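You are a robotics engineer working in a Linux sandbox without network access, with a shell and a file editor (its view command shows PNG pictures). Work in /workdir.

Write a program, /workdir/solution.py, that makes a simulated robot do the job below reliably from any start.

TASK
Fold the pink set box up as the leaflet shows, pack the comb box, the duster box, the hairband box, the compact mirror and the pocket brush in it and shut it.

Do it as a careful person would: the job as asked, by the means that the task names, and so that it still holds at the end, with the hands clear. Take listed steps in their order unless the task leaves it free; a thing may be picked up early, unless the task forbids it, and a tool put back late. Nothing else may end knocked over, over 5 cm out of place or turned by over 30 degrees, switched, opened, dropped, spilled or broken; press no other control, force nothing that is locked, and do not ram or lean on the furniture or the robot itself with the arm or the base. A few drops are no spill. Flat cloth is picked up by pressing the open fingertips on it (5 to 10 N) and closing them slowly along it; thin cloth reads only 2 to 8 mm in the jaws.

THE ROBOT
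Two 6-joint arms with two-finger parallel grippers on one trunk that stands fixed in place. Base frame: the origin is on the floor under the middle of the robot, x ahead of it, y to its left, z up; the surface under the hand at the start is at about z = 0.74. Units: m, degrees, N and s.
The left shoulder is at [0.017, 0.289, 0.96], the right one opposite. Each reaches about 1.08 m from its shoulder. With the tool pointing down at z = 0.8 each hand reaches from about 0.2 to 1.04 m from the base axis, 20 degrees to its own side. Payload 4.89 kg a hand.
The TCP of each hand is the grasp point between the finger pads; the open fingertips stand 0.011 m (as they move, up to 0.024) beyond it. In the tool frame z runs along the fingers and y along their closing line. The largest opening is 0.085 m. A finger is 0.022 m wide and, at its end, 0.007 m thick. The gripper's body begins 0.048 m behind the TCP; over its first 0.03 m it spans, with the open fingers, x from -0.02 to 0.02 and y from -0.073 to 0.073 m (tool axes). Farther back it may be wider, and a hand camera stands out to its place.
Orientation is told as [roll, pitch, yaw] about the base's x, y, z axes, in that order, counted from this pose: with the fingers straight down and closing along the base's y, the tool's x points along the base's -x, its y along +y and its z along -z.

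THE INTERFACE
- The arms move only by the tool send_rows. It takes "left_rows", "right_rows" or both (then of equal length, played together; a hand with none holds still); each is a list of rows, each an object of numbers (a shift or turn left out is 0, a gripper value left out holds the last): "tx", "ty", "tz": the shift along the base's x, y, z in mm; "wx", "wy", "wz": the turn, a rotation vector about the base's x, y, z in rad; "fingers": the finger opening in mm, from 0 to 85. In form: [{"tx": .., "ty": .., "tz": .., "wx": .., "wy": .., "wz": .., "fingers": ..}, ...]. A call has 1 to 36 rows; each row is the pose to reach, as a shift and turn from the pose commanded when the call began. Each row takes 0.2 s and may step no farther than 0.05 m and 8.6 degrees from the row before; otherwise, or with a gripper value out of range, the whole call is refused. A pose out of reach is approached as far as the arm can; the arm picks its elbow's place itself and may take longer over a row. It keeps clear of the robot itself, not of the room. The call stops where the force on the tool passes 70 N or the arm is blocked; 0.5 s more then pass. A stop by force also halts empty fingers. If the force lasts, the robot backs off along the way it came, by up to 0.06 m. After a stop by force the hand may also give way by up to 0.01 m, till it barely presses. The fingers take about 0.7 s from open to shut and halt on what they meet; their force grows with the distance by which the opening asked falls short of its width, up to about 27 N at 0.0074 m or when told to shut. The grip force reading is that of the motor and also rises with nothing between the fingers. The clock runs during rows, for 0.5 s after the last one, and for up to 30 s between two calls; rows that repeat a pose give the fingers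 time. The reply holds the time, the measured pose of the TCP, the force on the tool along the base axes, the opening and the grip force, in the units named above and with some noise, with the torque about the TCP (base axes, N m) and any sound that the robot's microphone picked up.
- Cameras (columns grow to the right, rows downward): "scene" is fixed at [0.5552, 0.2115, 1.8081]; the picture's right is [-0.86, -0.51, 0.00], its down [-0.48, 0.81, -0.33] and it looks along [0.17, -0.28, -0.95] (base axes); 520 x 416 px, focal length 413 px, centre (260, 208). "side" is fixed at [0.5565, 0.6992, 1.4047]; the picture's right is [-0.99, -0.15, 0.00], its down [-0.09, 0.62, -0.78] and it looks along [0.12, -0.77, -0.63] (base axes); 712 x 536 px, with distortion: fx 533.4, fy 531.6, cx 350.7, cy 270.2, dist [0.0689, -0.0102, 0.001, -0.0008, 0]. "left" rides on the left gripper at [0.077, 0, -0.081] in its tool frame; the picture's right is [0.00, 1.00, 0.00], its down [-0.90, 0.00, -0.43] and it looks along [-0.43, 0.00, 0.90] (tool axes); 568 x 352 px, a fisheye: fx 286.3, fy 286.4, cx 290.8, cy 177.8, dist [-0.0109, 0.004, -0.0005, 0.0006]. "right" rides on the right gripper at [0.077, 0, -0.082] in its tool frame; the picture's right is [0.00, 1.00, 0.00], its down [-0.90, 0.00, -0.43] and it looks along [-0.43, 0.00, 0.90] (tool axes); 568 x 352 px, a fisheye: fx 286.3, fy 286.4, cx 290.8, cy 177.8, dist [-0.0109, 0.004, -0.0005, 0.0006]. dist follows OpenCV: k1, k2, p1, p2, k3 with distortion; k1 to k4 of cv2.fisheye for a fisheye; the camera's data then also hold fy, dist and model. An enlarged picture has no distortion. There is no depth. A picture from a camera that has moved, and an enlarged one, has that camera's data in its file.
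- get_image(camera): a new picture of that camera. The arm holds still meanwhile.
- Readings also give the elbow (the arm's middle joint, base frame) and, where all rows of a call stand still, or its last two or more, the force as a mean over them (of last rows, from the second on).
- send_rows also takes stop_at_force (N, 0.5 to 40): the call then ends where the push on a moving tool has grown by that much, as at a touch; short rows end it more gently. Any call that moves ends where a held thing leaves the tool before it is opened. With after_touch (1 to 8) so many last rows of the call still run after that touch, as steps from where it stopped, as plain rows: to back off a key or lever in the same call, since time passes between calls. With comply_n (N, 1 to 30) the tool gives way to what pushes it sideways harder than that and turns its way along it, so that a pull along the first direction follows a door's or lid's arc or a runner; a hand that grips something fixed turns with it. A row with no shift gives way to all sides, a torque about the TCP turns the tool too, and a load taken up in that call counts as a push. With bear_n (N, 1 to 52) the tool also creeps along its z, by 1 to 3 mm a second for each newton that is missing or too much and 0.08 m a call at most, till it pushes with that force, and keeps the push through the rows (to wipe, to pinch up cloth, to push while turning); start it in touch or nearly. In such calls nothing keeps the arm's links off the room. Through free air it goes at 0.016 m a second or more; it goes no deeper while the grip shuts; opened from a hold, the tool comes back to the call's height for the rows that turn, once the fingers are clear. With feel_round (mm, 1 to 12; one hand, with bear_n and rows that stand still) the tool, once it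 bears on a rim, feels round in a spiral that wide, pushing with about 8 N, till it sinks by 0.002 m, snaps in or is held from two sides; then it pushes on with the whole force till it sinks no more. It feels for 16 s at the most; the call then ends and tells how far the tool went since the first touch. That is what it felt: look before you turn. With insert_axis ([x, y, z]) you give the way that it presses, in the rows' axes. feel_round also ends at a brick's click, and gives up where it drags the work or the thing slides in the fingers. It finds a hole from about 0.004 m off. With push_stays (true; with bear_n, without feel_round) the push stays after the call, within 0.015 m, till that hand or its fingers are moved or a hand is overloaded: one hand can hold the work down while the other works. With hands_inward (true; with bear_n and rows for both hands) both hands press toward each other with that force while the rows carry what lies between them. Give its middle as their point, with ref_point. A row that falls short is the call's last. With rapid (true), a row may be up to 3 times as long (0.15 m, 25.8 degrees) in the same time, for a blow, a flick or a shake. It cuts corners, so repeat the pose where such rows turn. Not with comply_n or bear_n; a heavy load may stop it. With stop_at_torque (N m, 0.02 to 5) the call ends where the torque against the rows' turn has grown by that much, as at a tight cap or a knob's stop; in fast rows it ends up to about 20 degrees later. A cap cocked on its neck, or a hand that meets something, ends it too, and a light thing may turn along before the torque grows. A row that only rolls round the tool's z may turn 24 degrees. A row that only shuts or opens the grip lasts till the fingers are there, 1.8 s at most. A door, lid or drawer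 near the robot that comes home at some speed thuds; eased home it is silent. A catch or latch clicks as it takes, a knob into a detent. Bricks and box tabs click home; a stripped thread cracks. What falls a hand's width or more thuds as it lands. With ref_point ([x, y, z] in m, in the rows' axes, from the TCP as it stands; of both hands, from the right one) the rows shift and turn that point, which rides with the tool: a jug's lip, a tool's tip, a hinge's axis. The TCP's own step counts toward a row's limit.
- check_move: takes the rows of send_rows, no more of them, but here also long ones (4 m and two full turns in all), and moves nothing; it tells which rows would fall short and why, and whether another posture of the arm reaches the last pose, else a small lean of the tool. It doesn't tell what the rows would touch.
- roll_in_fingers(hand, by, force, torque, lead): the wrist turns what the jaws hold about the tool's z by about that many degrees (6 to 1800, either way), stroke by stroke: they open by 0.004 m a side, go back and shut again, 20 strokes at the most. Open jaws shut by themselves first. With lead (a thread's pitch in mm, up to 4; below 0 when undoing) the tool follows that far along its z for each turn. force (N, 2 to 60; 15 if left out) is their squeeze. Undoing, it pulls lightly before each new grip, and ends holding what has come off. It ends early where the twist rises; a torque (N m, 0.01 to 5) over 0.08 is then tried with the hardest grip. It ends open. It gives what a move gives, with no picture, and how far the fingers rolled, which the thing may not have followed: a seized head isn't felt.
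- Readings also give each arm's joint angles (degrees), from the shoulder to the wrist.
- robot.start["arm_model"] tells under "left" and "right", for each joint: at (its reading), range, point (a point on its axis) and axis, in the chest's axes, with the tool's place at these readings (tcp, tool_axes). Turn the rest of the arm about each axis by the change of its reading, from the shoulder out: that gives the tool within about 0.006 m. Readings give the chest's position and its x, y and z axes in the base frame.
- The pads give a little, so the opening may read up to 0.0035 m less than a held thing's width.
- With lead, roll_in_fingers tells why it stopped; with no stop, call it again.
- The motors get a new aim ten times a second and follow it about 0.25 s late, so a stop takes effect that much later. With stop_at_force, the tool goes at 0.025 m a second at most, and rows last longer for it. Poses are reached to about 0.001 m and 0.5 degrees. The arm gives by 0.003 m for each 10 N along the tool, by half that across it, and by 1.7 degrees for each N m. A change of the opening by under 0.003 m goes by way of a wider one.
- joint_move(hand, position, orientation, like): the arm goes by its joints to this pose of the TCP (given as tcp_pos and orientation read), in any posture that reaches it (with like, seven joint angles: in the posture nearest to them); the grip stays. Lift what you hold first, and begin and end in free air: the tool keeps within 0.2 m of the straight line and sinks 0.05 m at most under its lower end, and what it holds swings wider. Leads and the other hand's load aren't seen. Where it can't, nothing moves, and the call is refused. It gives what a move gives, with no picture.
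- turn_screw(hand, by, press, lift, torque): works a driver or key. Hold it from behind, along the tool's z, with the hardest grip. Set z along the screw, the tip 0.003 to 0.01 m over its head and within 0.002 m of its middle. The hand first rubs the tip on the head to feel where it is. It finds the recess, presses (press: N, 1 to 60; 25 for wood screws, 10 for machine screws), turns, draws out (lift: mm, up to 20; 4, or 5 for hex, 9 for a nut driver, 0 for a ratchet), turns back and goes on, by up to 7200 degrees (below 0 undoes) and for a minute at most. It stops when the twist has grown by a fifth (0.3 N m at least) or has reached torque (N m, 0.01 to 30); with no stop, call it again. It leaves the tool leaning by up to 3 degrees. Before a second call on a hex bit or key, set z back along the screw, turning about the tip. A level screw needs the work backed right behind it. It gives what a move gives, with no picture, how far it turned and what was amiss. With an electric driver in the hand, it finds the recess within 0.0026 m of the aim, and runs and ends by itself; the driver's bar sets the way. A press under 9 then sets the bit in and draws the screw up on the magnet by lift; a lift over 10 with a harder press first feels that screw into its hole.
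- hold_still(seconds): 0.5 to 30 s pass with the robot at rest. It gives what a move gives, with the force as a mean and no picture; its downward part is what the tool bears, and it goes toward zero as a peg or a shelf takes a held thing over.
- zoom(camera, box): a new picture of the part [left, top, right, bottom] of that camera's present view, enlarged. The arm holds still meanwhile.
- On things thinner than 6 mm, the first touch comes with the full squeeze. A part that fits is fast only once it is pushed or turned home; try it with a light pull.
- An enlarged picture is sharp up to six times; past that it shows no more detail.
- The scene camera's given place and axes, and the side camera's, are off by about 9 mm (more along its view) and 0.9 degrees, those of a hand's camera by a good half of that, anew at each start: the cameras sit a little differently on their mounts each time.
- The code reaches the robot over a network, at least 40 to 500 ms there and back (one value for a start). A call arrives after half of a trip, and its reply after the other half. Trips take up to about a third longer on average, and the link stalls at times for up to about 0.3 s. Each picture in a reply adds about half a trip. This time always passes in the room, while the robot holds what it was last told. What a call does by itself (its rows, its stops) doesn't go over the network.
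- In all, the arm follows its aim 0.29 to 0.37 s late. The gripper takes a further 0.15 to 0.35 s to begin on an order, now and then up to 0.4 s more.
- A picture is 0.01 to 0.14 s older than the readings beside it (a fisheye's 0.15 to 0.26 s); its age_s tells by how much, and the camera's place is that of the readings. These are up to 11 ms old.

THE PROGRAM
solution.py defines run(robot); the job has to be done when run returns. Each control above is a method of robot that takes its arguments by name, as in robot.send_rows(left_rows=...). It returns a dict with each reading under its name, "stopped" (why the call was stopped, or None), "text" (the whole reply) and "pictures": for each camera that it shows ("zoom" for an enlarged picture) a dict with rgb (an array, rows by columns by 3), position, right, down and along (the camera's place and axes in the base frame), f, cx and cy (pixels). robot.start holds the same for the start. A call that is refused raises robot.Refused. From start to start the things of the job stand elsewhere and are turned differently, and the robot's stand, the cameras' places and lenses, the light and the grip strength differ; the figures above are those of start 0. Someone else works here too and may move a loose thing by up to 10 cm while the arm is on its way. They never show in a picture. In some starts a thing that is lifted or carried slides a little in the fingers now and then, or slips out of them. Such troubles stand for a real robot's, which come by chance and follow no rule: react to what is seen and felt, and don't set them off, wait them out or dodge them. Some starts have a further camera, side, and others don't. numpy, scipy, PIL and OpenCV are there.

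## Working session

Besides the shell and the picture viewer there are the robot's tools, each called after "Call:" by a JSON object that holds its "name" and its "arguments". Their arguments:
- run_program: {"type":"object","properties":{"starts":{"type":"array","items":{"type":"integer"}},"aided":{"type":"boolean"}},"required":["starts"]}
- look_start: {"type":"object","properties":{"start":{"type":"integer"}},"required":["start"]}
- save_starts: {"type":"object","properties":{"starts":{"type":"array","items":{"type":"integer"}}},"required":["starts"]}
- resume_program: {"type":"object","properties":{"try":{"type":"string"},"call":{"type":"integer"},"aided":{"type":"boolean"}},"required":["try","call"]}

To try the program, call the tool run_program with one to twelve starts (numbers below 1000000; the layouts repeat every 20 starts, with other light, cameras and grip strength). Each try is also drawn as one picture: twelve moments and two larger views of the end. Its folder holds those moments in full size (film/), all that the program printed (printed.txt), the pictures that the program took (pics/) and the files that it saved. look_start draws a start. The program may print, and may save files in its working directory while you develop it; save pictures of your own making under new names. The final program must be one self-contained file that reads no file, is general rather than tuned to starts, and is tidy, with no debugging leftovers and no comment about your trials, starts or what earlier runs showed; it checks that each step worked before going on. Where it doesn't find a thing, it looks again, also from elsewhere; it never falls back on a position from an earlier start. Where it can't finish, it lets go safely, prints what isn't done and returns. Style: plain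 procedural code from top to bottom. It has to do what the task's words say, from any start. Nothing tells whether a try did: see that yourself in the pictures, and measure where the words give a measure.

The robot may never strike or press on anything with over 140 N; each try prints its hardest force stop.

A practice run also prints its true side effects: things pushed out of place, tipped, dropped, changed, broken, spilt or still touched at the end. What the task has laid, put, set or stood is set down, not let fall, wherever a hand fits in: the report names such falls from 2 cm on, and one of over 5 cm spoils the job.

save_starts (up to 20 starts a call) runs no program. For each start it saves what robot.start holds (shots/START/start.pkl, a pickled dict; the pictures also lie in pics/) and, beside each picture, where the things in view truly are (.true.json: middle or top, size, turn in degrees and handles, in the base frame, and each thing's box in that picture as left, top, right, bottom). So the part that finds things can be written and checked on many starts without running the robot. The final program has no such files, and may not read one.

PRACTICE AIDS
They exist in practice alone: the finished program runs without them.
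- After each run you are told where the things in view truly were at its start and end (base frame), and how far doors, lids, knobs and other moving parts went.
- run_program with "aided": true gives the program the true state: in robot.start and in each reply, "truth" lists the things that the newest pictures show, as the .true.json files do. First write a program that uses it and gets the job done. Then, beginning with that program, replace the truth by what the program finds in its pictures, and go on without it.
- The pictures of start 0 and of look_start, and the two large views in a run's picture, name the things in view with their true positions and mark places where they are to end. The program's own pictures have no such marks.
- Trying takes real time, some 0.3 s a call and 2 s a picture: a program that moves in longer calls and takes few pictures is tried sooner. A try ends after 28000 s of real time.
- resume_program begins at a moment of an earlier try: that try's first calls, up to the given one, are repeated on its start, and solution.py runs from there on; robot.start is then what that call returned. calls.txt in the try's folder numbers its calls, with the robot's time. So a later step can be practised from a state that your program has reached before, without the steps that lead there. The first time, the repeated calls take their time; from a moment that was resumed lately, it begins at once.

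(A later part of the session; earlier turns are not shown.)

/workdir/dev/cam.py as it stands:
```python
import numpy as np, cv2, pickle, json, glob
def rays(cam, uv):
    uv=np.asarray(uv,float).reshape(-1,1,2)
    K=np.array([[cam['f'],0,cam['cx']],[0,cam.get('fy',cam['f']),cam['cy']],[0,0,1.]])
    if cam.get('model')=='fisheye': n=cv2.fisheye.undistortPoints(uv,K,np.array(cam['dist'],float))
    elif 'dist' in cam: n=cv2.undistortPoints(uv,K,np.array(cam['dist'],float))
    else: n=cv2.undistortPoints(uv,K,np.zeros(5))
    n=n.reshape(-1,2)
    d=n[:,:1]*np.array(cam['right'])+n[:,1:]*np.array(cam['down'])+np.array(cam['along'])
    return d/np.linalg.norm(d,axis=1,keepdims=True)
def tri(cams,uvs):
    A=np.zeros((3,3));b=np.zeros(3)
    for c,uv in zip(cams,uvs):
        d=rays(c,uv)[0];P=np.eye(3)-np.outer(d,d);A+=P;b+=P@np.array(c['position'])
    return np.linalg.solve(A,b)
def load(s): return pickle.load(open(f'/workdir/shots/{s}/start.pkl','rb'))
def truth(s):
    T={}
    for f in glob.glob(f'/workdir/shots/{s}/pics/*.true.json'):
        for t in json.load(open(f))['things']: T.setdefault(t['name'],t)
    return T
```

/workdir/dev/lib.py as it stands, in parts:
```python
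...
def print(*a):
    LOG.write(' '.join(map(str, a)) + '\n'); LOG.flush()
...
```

View /workdir/dev/a.png

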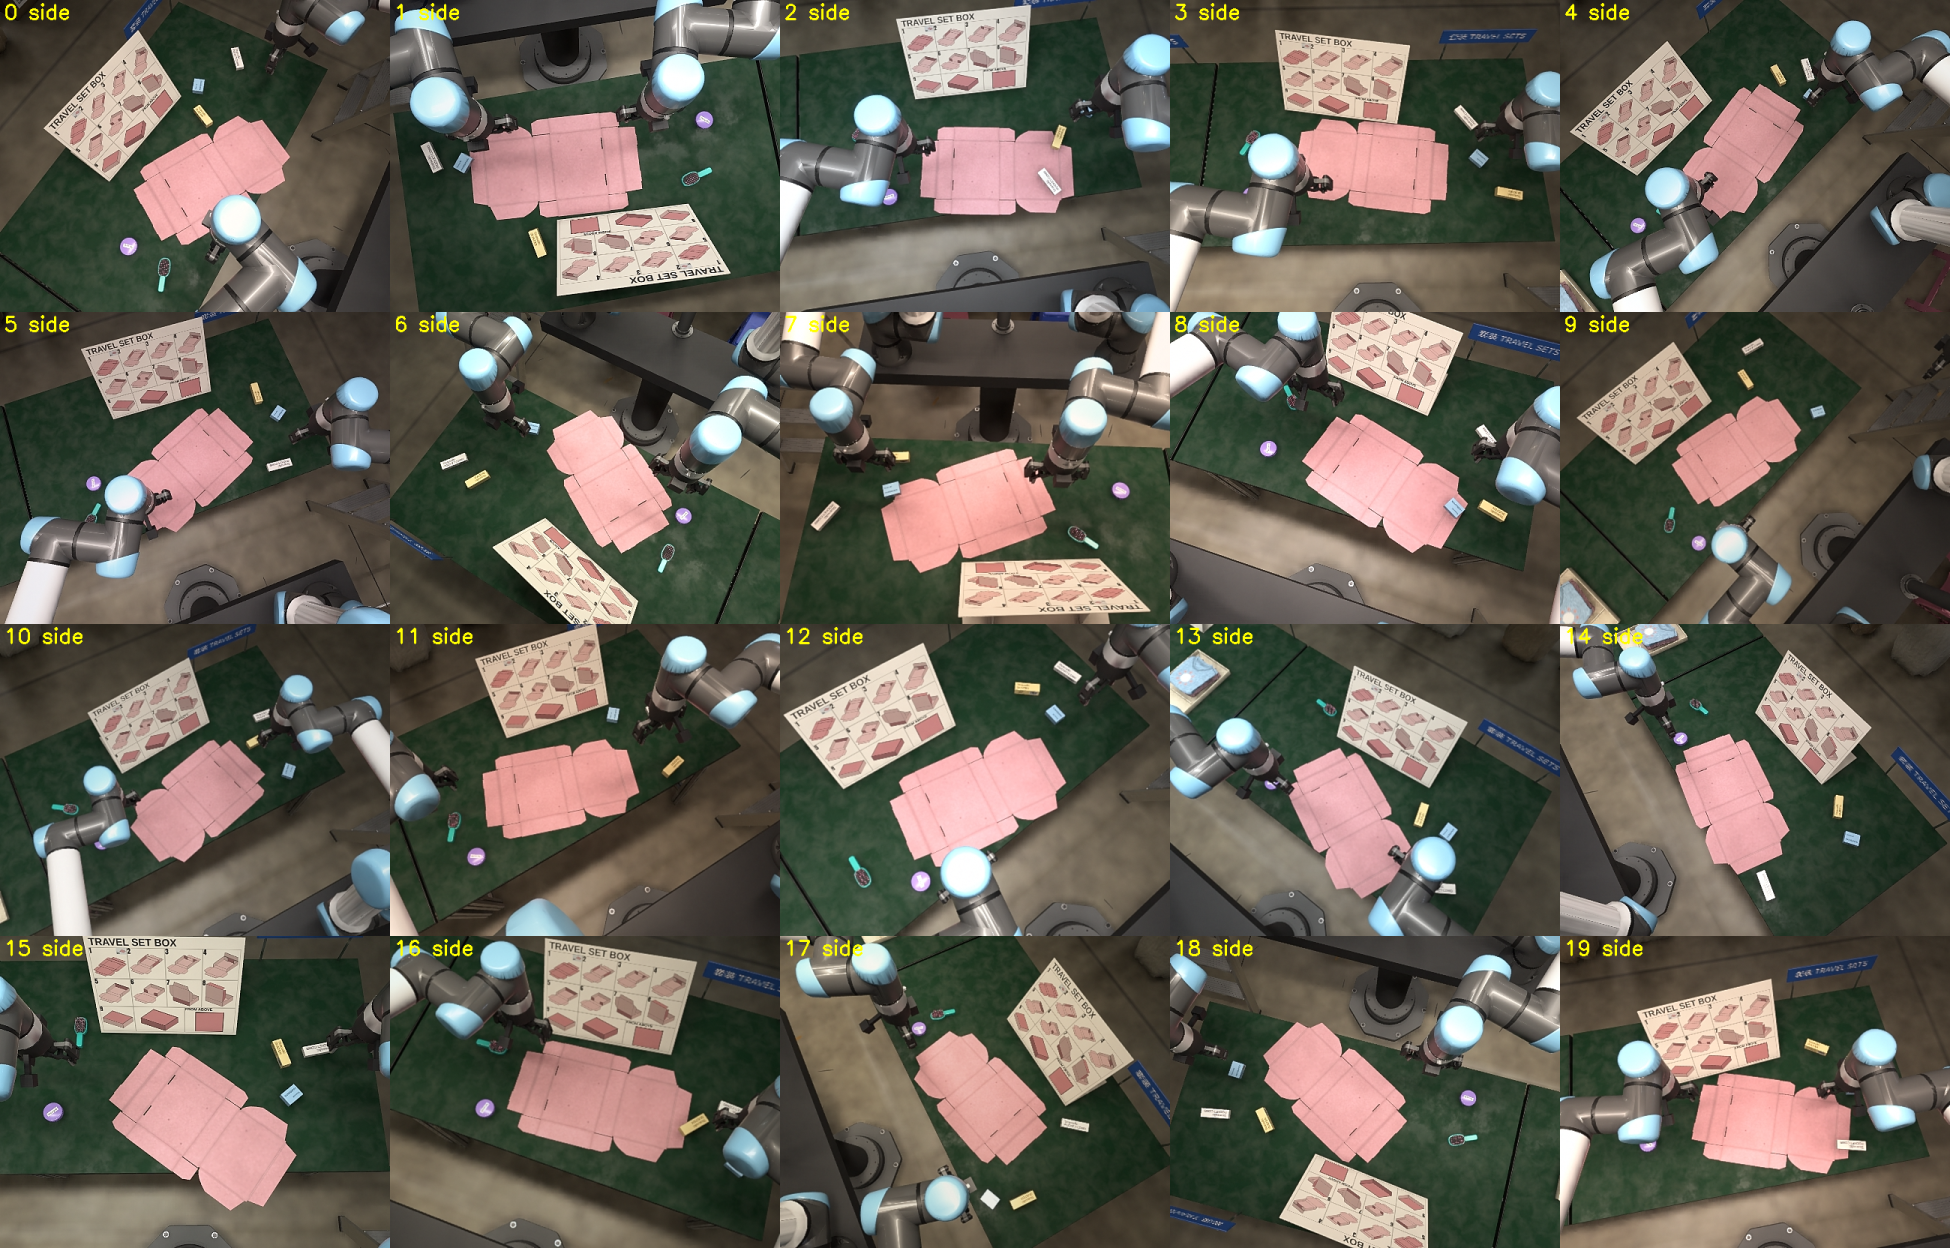

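```bash
cd /workdir; ls runs/001*/pics runs/002*/pics | head -40; python3 - <<'E'
import sys; sys.path.insert(0,'dev')
from cam import *
T=truth(0)
for n,t in T.items(): print(n, {k:v for k,v in t.items() if k not in('name','box')})
E
```

```text
runs/002_start15/pics:
000_left.json
000_left.png
000_right.json
000_right.png
000_scene.json
000_scene.png
000_side.json
000_side.png
001_zoom.json
001_zoom.png
002_zoom.json
002_zoom.png
003_zoom.json
003_zoom.png
004_zoom.json
004_zoom.png
005_zoom.json
005_zoom.png
006_zoom.json
006_zoom.png
007_zoom.json
007_zoom.png
008_zoom.json
008_zoom.png
pink set box {'centre': [0.71, -0.004, 0.741], 'size': [0.212, 0.169, 0.002], 'yaw': 152.0, 'tilt': 0, 'foot_top_z': [0.74, 0.742]}
comb box {'centre': [0.833, -0.538, 0.748], 'size': [0.096, 0.03, 0.016], 'yaw': 132.0, 'tilt': 0, 'foot_top_z': [0.74, 0.756]}
pink set box inside {'top': [0.709, -0.006, 0.742], 'size': [0.186, 0.136], 'yaw': 152.0}
duster box {'centre': [0.82, -0.245, 0.753], 'size': [0.084, 0.028, 0.026], 'yaw': 156.0, 'tilt': 0, 'foot_top_z': [0.74, 0.766]}
hairband box {'centre': [0.901, -0.348, 0.751], 'size': [0.052, 0.04, 0.022], 'yaw': -68.0, 'tilt': 0, 'foot_top_z': [0.74, 0.762]}
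compact mirror {'centre': [0.793, 0.283, 0.748], 'size': [0.055, 0.055, 0.017], 'yaw': 17.0, 'tilt': 0, 'foot_top_z': [0.74, 0.757]}
pocket brush {'centre': [0.649, 0.297, 0.752], 'size': [0.102, 0.04, 0.025], 'yaw': -66.0, 'tilt': 0, 'foot_top_z': [0.74, 0.765]}
pink set box lid flap {'centre': [0.559, -0.288, 0.741], 'handles': [[0.552, -0.301, 0.741]], 'moves': 'turns', 'axis': [-0.88, 0.47, 0.0], 'pivot': [0.57, -0.268, 0.741], 'now': 0.0, 'shut_open': [90.0, 0.0]}
pink set box left lid wing {'centre': [0.715, -0.258, 0.741], 'handles': [[0.723, -0.276, 0.741]], 'moves': 'turns', 'axis': [-0.47, -0.88, 0.0], 'pivot': [0.698, -0.245, 0.741], 'now': 0.0, 'shut_open': [90.0, 0.0]}
pink set box right side {'centre': [0.593, 0.058, 0.741], 'moves': 'turns', 'axis': [0.47, 0.88, 0.0], 'pivot': [0.616, 0.045, 0.741], 'now': 0.0, 'shut_open': [90.0, 0.0]}
pink set box right front ear {'centre': [0.646, 0.156, 0.741], 'handles': [[0.661, 0.174, 0.741]], 'moves': 'turns', 'axis': [0.88, -0.47, 0.0], 'pivot': [0.632, 0.13, 0.741], 'now': -0.0, 'shut_open': [90.0, 0.0]}
pink set box right back ear {'centre': [0.542, -0.04, 0.741], 'handles': [[0.536, -0.06, 0.741]], 'moves': 'turns', 'axis': [-0.88, 0.47, 0.0], 'pivot': [0.554, -0.015, 0.741], 'now': 0.0, 'shut_open': [90.0, 0.0]}
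pink set box lid {'centre': [0.608, -0.197, 0.741], 'moves': 'turns', 'axis': [-0.88, 0.47, 0.0], 'pivot': [0.646, -0.125, 0.741], 'now': 0.0, 'shut_open': [90.0, 0.0]}
pink set box front wall {'centre': [0.762, 0.093, 0.741], 'moves': 'turns', 'axis': [0.88, -0.47, 0.0], 'pivot': [0.75, 0.07, 0.741], 'now': -0.0, 'shut_open': [90.0, 0.0]}
pink set box wall top {'centre': [0.775, 0.118, 0.741], 'moves': 'turns', 'axis': [0.88, -0.47, 0.0], 'pivot': [0.774, 0.116, 0.741], 'now': -0.0, 'shut_open': [90.0, 0.0]}
pink set box left back ear {'centre': [0.775, -0.163, 0.741], 'handles': [[0.755, -0.177, 0.741]], 'moves': 'turns', 'axis': [-0.88, 0.47, 0.0], 'pivot': [0.788, -0.139, 0.741], 'now': 0.0, 'shut_open': [90.0, 0.0]}ls: cannot access 'runs/001*/pics': No such file or directory
```

```bash
cd /workdir; python3 - <<'E'
from PIL import Image
import numpy as np
ims=[Image.open(f'runs/002_start15/pics/00{i}_zoom.png').convert('RGB') for i in range(1,9)]
print([i.size for i in ims])
out=Image.new('RGB',(4*480,2*384))
for k,i in enumerate(ims): out.paste(i.resize((480,384)),((k%4)*480,(k//4)*384))
out.save('dev/a.png')
E
```

```text
[(520, 416), (520, 416), (520, 416), (520, 416), (520, 416), (520, 416), (520, 416), (520, 416)]
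```

View /workdir/dev/a.png

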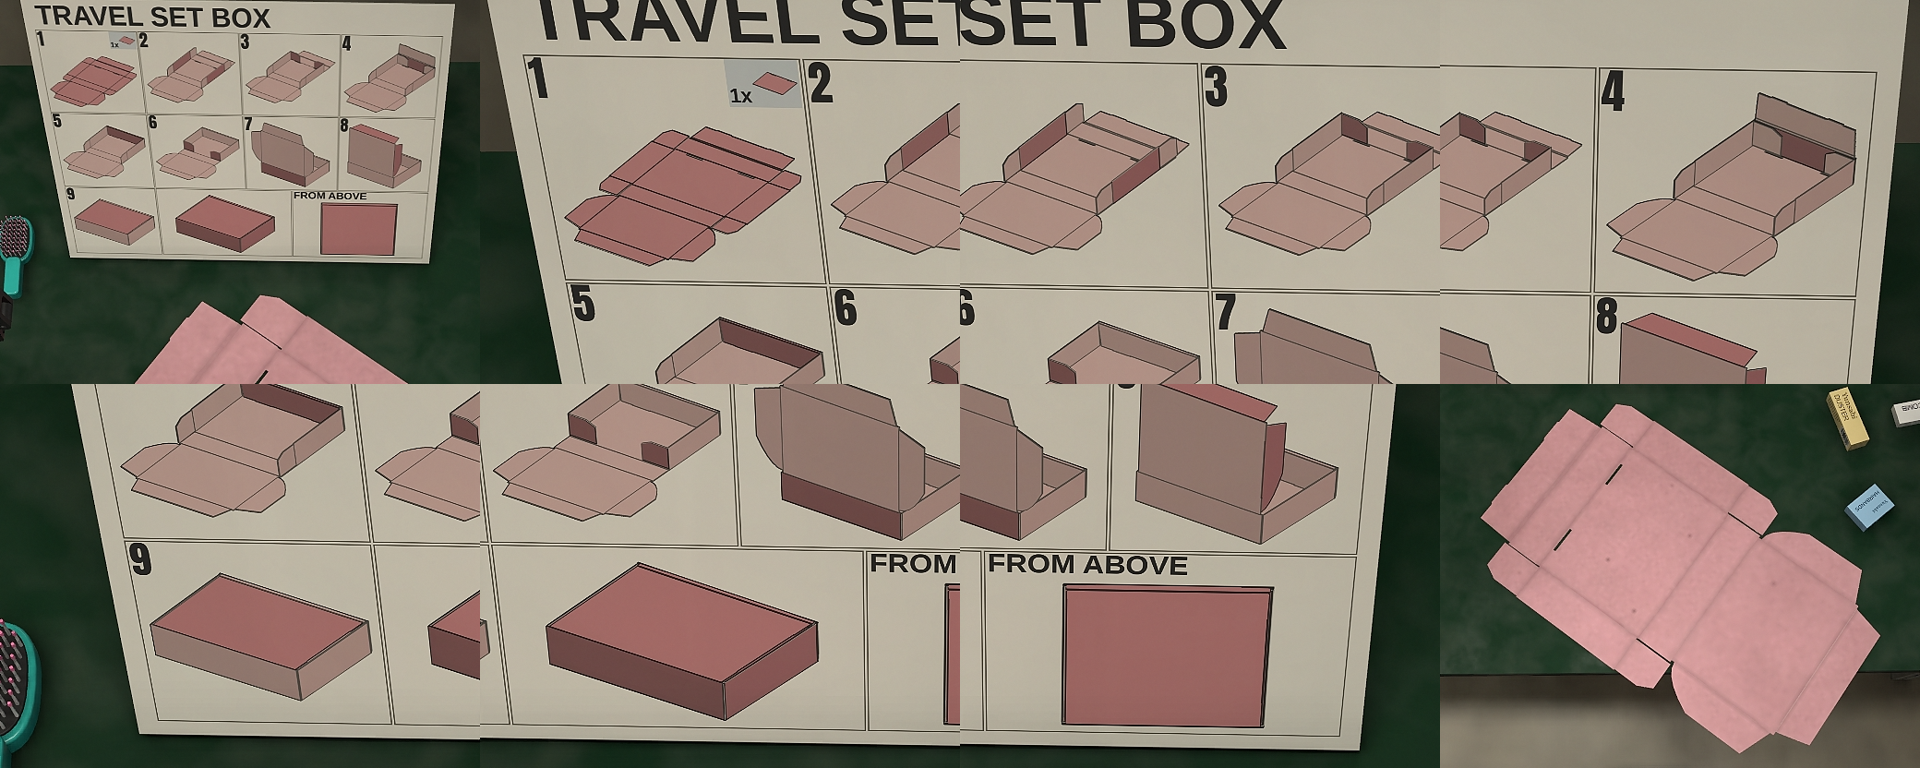

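```bash
cd /workdir; python3 - <<'E'
import sys; sys.path.insert(0,'dev')
import json, numpy as np, cv2
from PIL import Image
from cam import *
R='runs/002_start15/pics/'
cam=json.load(open(R+'008_zoom.json')); im=np.array(Image.open(R+'008_zoom.png').convert('RGB'))
# symmetric self-calibration: homography from a first outline guess
half=[(0,-192.5),(42,-192.5),(44,-194.8),(73,-194.8),(75,-192.5),(101.5,-192.5),(104.3,-141.3),(104.3,-84.6),(108,-84.6),(108,-141),(140,-141),(156.5,-125),(156.5,-82.3),(158.4,-82.3),(158.4,82.3),(156.5,82.3),(156.5,122),(140,138),(108,138),(108,84.6),(104.3,84.6),(104.3,136.7),(103.5,142),(125,150),(140,168),(148,190),(148,277.5),(103.5,293.6),(103.5,298.6),(98,298.6),(87,344),(0,344)]
c=np.array([0.581,0.011,0.742]); yaw=np.radians(144.0)
X=np.array([np.cos(yaw),np.sin(yaw),0]);Y=np.array([-np.sin(yaw),np.cos(yaw),0])
s=3
xs=np.arange(-200,200,1/s); ys=np.arange(-230,380,1/s)
P=c+(ys[None,:,None]*Y+xs[:,None,None]*X)/1000
d=P-np.array(cam['position'])
u=cam['cx']+cam['f']*(d@cam['right'])/(d@cam['along']); v=cam['cy']+cam['f']*(d@cam['down'])/(d@cam['along'])
out=cv2.remap(im,u.astype('f4'),v.astype('f4'),cv2.INTER_CUBIC)
full=half+[(-x,y) for x,y in half[::-1]]
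pts=np.array([((y+230)*s,(x+200)*s) for x,y in full],np.int32)
m=np.zeros(out.shape[:2],np.uint8); cv2.fillPoly(m,[pts],255)
f=out.astype('f4'); pk=np.clip((f[...,0]-f[...,1])/50,0,1)*np.clip((f[...,0]-60)/120,0,1)
Hm=np.eye(3,dtype='f4')
for sg in (12,6,3):
    cc,Hm=cv2.findTransformECC(cv2.GaussianBlur(m.astype('f4')/255,(0,0),sg),cv2.GaussianBlur(pk,(0,0),sg),Hm,cv2.MOTION_HOMOGRAPHY,(3,100,1e-7))
print(cc)
o=cv2.warpPerspective(out,Hm,out.shape[1::-1],flags=cv2.INTER_CUBIC|cv2.WARP_INVERSE_MAP)
cv2.polylines(o,[pts],True,(0,255,255),1)
Image.fromarray(o).save('dev/a.png')
E
```

```text
0.9920806522795214
```

View /workdir/dev/a.png

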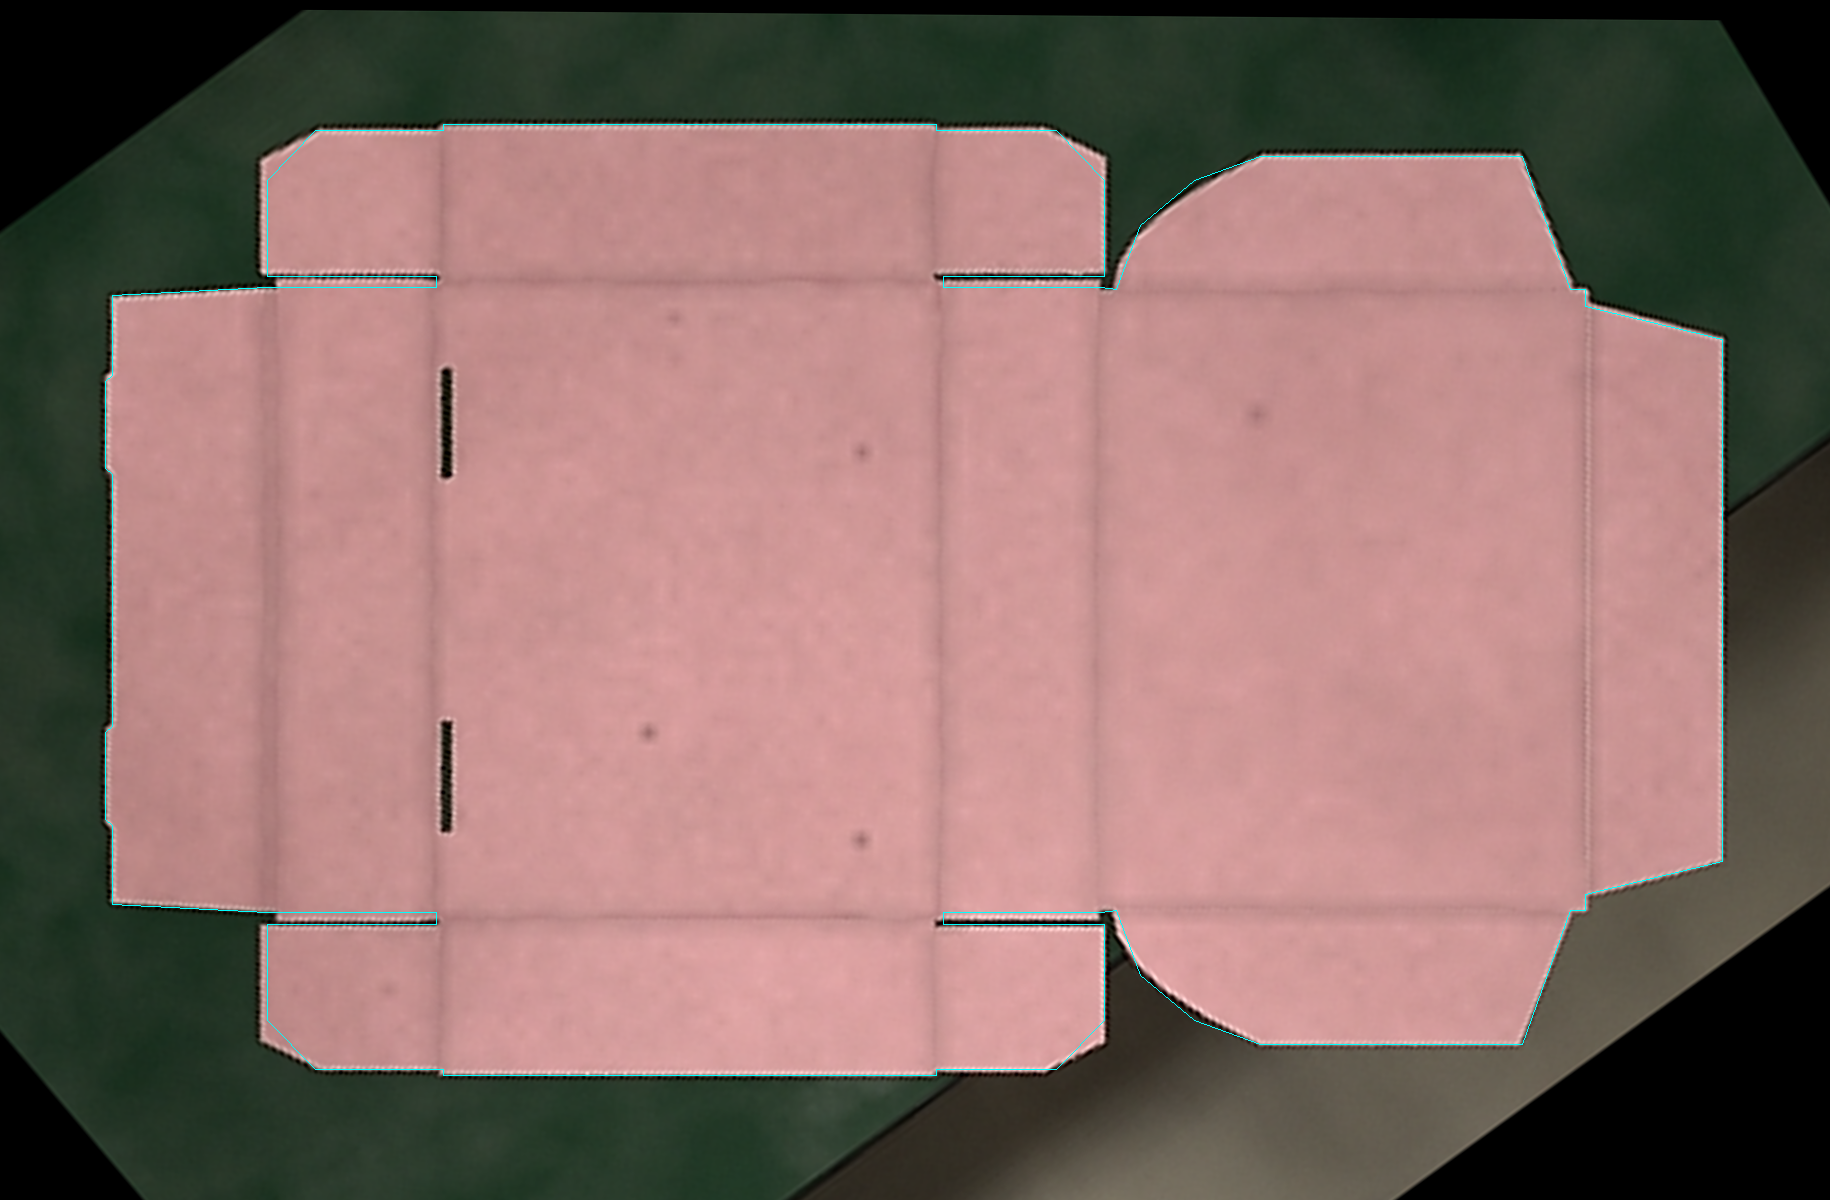

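```bash
cd /workdir; python3 - <<'E'
import sys; sys.path.insert(0,'dev')
import json, numpy as np, cv2
from cam import *
a=json.load(open('runs/002_start15/pics/008_zoom.json')); b=json.load(open('runs/002_start15/pics/000_scene.json')); print(a); print(b)
names=['comb box','duster box','hairband box','compact mirror','pocket brush']
for s in range(20):
    st=load(s); T=truth(s); b=T['pink set box']; yaw=np.radians(b['yaw']); Y=np.array([-np.sin(yaw),np.cos(yaw)]); X=np.array([Y[1],-Y[0]]); X*=np.sign(X[0])
    c=np.array(b['centre'][:2])*1000; Bs=np.array([60,420*np.sign(Y[1])]); Fs=Bs*[1,-1]
    r=lambda base,x,y: np.linalg.norm(c+X*x+Y*y-base)
    line=f"{s:2d} c={c.round()} yaw={b['yaw']:.0f} F:{r(Fs,180,-60):.0f},{r(Fs,0,150):.0f} B:{r(Bs,50,-38):.0f},{r(Bs,170,150):.0f},{r(Bs,170,260):.0f} cam={np.round(st['pictures']['scene']['position'],2)} |"
    for n in names:
        if n in T:
            p=np.array(T[n]['centre'][:2])*1000; base=np.array([60,420*np.sign(p[1])])
            line+=f" {n.split()[0][:4]}({(p-c)@X:.0f},{(p-c)@Y:.0f})r{np.linalg.norm(p-base):.0f}"
    print(line, np.round(st['left_tcp_pos'],2), np.round(st['right_tcp_pos'],2))
E
```

```text
{'position': [0.3238, -0.038, 1.8097], 'right': [0.0097, -1.0, 0.0], 'down': [-0.9587, -0.0093, -0.2844], 'along': [0.2844, 0.0027, -0.9587], 'f': 871.0, 'cx': 242.7, 'cy': 126.5, 'age_s': 0.123}
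{'position': [0.3238, -0.038, 1.8097], 'right': [0.0097, -1.0, 0.0], 'down': [-0.9587, -0.0093, -0.2844], 'along': [0.2844, 0.0027, -0.9587], 'f': 502.5, 'cx': 260.0, 'cy': 208.0, 'age_s': 0.126}
 0 c=[710.  -4.] yaw=152 F:953,803 B:830,758,686 cam=[0.56 0.21 1.81] | comb(359,414)r782 dust(210,161)r780 hair(330,214)r844 comp(-61,-292)r746 pock(-195,-237)r602 [0.55 0.12 1.03] [ 0.66 -0.43  0.98]
 1 c=[612. -14.] yaw=177 F:829,798 B:748,756,721 cam=[ 0.67 -0.02  1.86] | comb(-74,461)r457 dust(229,155)r809 hair(-44,361)r491 comp(-95,-417)r479 pock(81,-368)r656 [0.54 0.16 1.05] [ 0.52 -0.21  1.07]
 2 c=[545. -58.] yaw=171 F:807,778 B:667,657,617 cam=[ 0.32 -0.03  1.85] | comb(-41,257)r420 dust(119,295)r558 hair(232,406)r655 comp(-105,-298)r459 pock(139,-417)r693 [0.55 0.12 1.04] [ 0.58 -0.37  1.08]
 3 c=[669. -48.] yaw=-8 F:830,817 B:830,869,847 cam=[0.37 0.05 1.85] | comb(213,-249)r791 dust(-54,-402)r500 hair(60,-299)r631 comp(-168,471)r508 pock(19,521)r701 [0.52 0.2  1.07] [ 0.68 -0.33  0.98]
 4 c=[ 636. -210.] yaw=10 F:785,656 B:913,848,779 cam=[0.41 0.01 1.86] | comb(-31,-352)r623 dust(57,-261)r678 hair(-106,-258)r520 comp(153,539)r637 pock(81,451)r602 [0.55 0.08 1.06] [ 0.52 -0.4   1.03]
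 5 c=[ 707. -225.] yaw=23 F:862,676 B:968,865,780 cam=[ 0.45 -0.1   1.85] | comb(-237,-197)r512 dust(37,-347)r824 hair(-84,-350)r724 comp(206,383)r719 pock(111,464)r594 [0.56 0.   1.02] [ 0.6  -0.53  1.  ]
 6 c=[652.  89.] yaw=150 F:861,693 B:834,726,641 cam=[0.91 0.12 1.81] | comb(473,412)r800 dust(423,299)r810 hair(153,384)r542 comp(-158,-193)r559 pock(-20,-281)r719 [0.63 0.21 1.06] [ 0.7  -0.27  1.01]
 7 c=[619. -36.] yaw=-159 F:781,855 B:736,830,836 cam=[ 0.98 -0.07  1.82] | comb(-116,515)r650 dust(-243,252)r427 hair(-133,295)r543 comp(112,-419)r514 pock(214,-233)r694 [0.65 0.11 1.02] [ 0.61 -0.36  0.98]
 8 c=[571. -67.] yaw=163 F:851,785 B:682,650,600 cam=[ 0.25 -0.17  1.8 ] | comb(325,287)r738 dust(108,417)r498 hair(46,312)r466 comp(-133,-310)r498 pock(65,-371)r699 [0.64 0.09 1.01] [ 0.59 -0.4   1.04]
 9 c=[782. 119.] yaw=167 F:954,821 B:962,925,865 cam=[0.52 0.22 1.94] | comb(352,392)r980 dust(236,275)r916 hair(-62,446)r573 comp(-234,-270)r555 pock(-92,-315)r704 [0.52 0.29 1.04] [ 0.41 -0.59  1.01]
10 c=[ 690. -173.] yaw=14 F:851,712 B:924,861,791 cam=[0.26 0.12 2.22] | comb(90,-380)r815 dust(24,-267)r718 hair(-155,-269)r547 comp(109,458)r637 pock(309,487)r813 [0.67 0.18 1.02] [ 0.65 -0.37  1.07]
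11 c=[679. 159.] yaw=162 F:849,701 B:905,829,754 cam=[0.24 0.22 1.78] | comb(200,485)r661 dust(-24,486)r463 hair(240,331)r769 comp(-193,-236)r509 pock(-77,-304)r642 [0.69 0.42 1.01] [ 0.54 -0.17  1.05]
12 c=[742.  52.] yaw=167 F:939,827 B:891,863,810 cam=[0.5  0.17 1.86] | comb(264,549)r825 dust(266,387)r855 hair(137,426)r720 comp(-168,-199)r579 pock(-62,-353)r701 [0.53 0.17 1.02] [ 0.69 -0.37  1.05]
13 c=[645.  51.] yaw=155 F:867,726 B:808,725,650 cam=[ 0.45 -0.23  1.84] | comb(161,442)r544 dust(237,198)r741 hair(289,297)r725 comp(-189,-181)r506 pock(138,-383)r876 [0.53 0.17 1.  ] [ 0.56 -0.29  1.01]
14 c=[641. -34.] yaw=171 F:877,821 B:760,756,716 cam=[ 0.48 -0.5   1.9 ] | comb(-12,416)r505 dust(352,271)r888 hair(336,396)r853 comp(-93,-246)r564 pock(31,-363)r675 [0.54 0.13 1.01] [ 0.35 -0.66  1.08]
15 c=[581.  11.] yaw=144 F:843,685 B:726,608,520 cam=[ 0.32 -0.04  1.81] | comb(399,231)r708 dust(317,144)r705 hair(224,238)r572 comp(-223,-299)r517 pock(18,-402)r778 [0.63 0.29 1.02] [ 0.67 -0.41  0.98]
16 c=[634. -65.] yaw=-175 F:853,864 B:737,788,774 cam=[ 0.27 -0.24  1.81] | comb(56,475)r680 dust(-17,360)r588 hair(-104,498)r535 comp(-117,-255)r497 pock(90,-307)r660 [0.66 0.07 0.98] [ 0.59 -0.5   0.97]
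17 c=[ 723. -200.] yaw=14 F:877,726 B:967,902,832 cam=[ 0.53 -0.41  1.8 ] | comb(179,-255)r898 dust(-142,-310)r611 hair(-222,-235)r508 comp(1,429)r596 pock(116,418)r699 [0.56 0.05 1.05] [ 0.49 -0.41  0.97]
18 c=[688. -38.] yaw=151 F:952,810 B:793,724,655 cam=[0.74 0.03 1.88] | comb(345,314)r780 dust(241,171)r765 hair(186,370)r612 comp(-309,-294)r503 pock(-188,-377)r647 [0.54 0.15 1.06] [ 0.66 -0.45  0.98]
19 c=[637.  -7.] yaw=161 F:879,776 B:770,722,663 cam=[0.38 0.02 1.81] | comb(-43,349)r434 dust(306,200)r811 hair(169,340)r627 comp(-139,-334)r558 pock(68,-408)r777 [0.67 0.2  0.98] [ 0.61 -0.26  0.98]
```

Call:
{"name": "save_starts", "arguments": {"starts": [200,201,202,203,204,205,206,207,208,209,210,211,212,213,214,215,216,217,218,219]}}

```text
shots/200: start.pkl, pics/000_scene.true.json, pics/000_right.true.json, pics/000_left.true.json, pics/000_side.true.json
shots/201: start.pkl, pics/000_scene.true.json, pics/000_right.true.json, pics/000_left.true.json, pics/000_side.true.json
shots/202: start.pkl, pics/000_scene.true.json, pics/000_right.true.json, pics/000_left.true.json, pics/000_side.true.json
shots/203: start.pkl, pics/000_scene.true.json, pics/000_right.true.json, pics/000_left.true.json, pics/000_side.true.json
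shots/204: start.pkl, pics/000_scene.true.json, pics/000_right.true.json, pics/000_left.true.json, pics/000_side.true.json
shots/205: start.pkl, pics/000_scene.true.json, pics/000_right.true.json, pics/000_left.true.json, pics/000_side.true.json
shots/206: start.pkl, pics/000_scene.true.json, pics/000_right.true.json, pics/000_left.true.json, pics/000_side.true.json
shots/207: start.pkl, pics/000_scene.true.json, pics/000_right.true.json, pics/000_left.true.json, pics/000_side.true.json
shots/208: start.pkl, pics/000_scene.true.json, pics/000_right.true.json, pics/000_left.true.json, pics/000_side.true.json
shots/209: start.pkl, pics/000_scene.true.json, pics/000_right.true.json, pics/000_left.true.json, pics/000_side.true.json
shots/210: start.pkl, pics/000_scene.true.json, pics/000_right.true.json, pics/000_left.true.json, pics/000_side.true.json
shots/211: start.pkl, pics/000_scene.true.json, pics/000_right.true.json, pics/000_left.true.json, pics/000_side.true.json
shots/212: start.pkl, pics/000_scene.true.json, pics/000_right.true.json, pics/000_left.true.json, pics/000_side.true.json
shots/213: start.pkl, pics/000_scene.true.json, pics/000_right.true.json, pics/000_left.true.json, pics/000_side.true.json
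shots/214: start.pkl, pics/000_scene.true.json, pics/000_right.true.json, pics/000_left.true.json, pics/000_side.true.json
shots/215: start.pkl, pics/000_scene.true.json, pics/000_right.true.json, pics/000_left.true.json, pics/000_side.true.json
shots/216: start.pkl, pics/000_scene.true.json, pics/000_right.true.json, pics/000_left.true.json, pics/000_side.true.json
shots/217: start.pkl, pics/000_scene.true.json, pics/000_right.true.json, pics/000_left.true.json, pics/000_side.true.json
shots/218: start.pkl, pics/000_scene.true.json, pics/000_right.true.json, pics/000_left.true.json, pics/000_side.true.json
shots/219: start.pkl, pics/000_scene.true.json, pics/000_right.true.json, pics/000_left.true.json, pics/000_side.true.json
```

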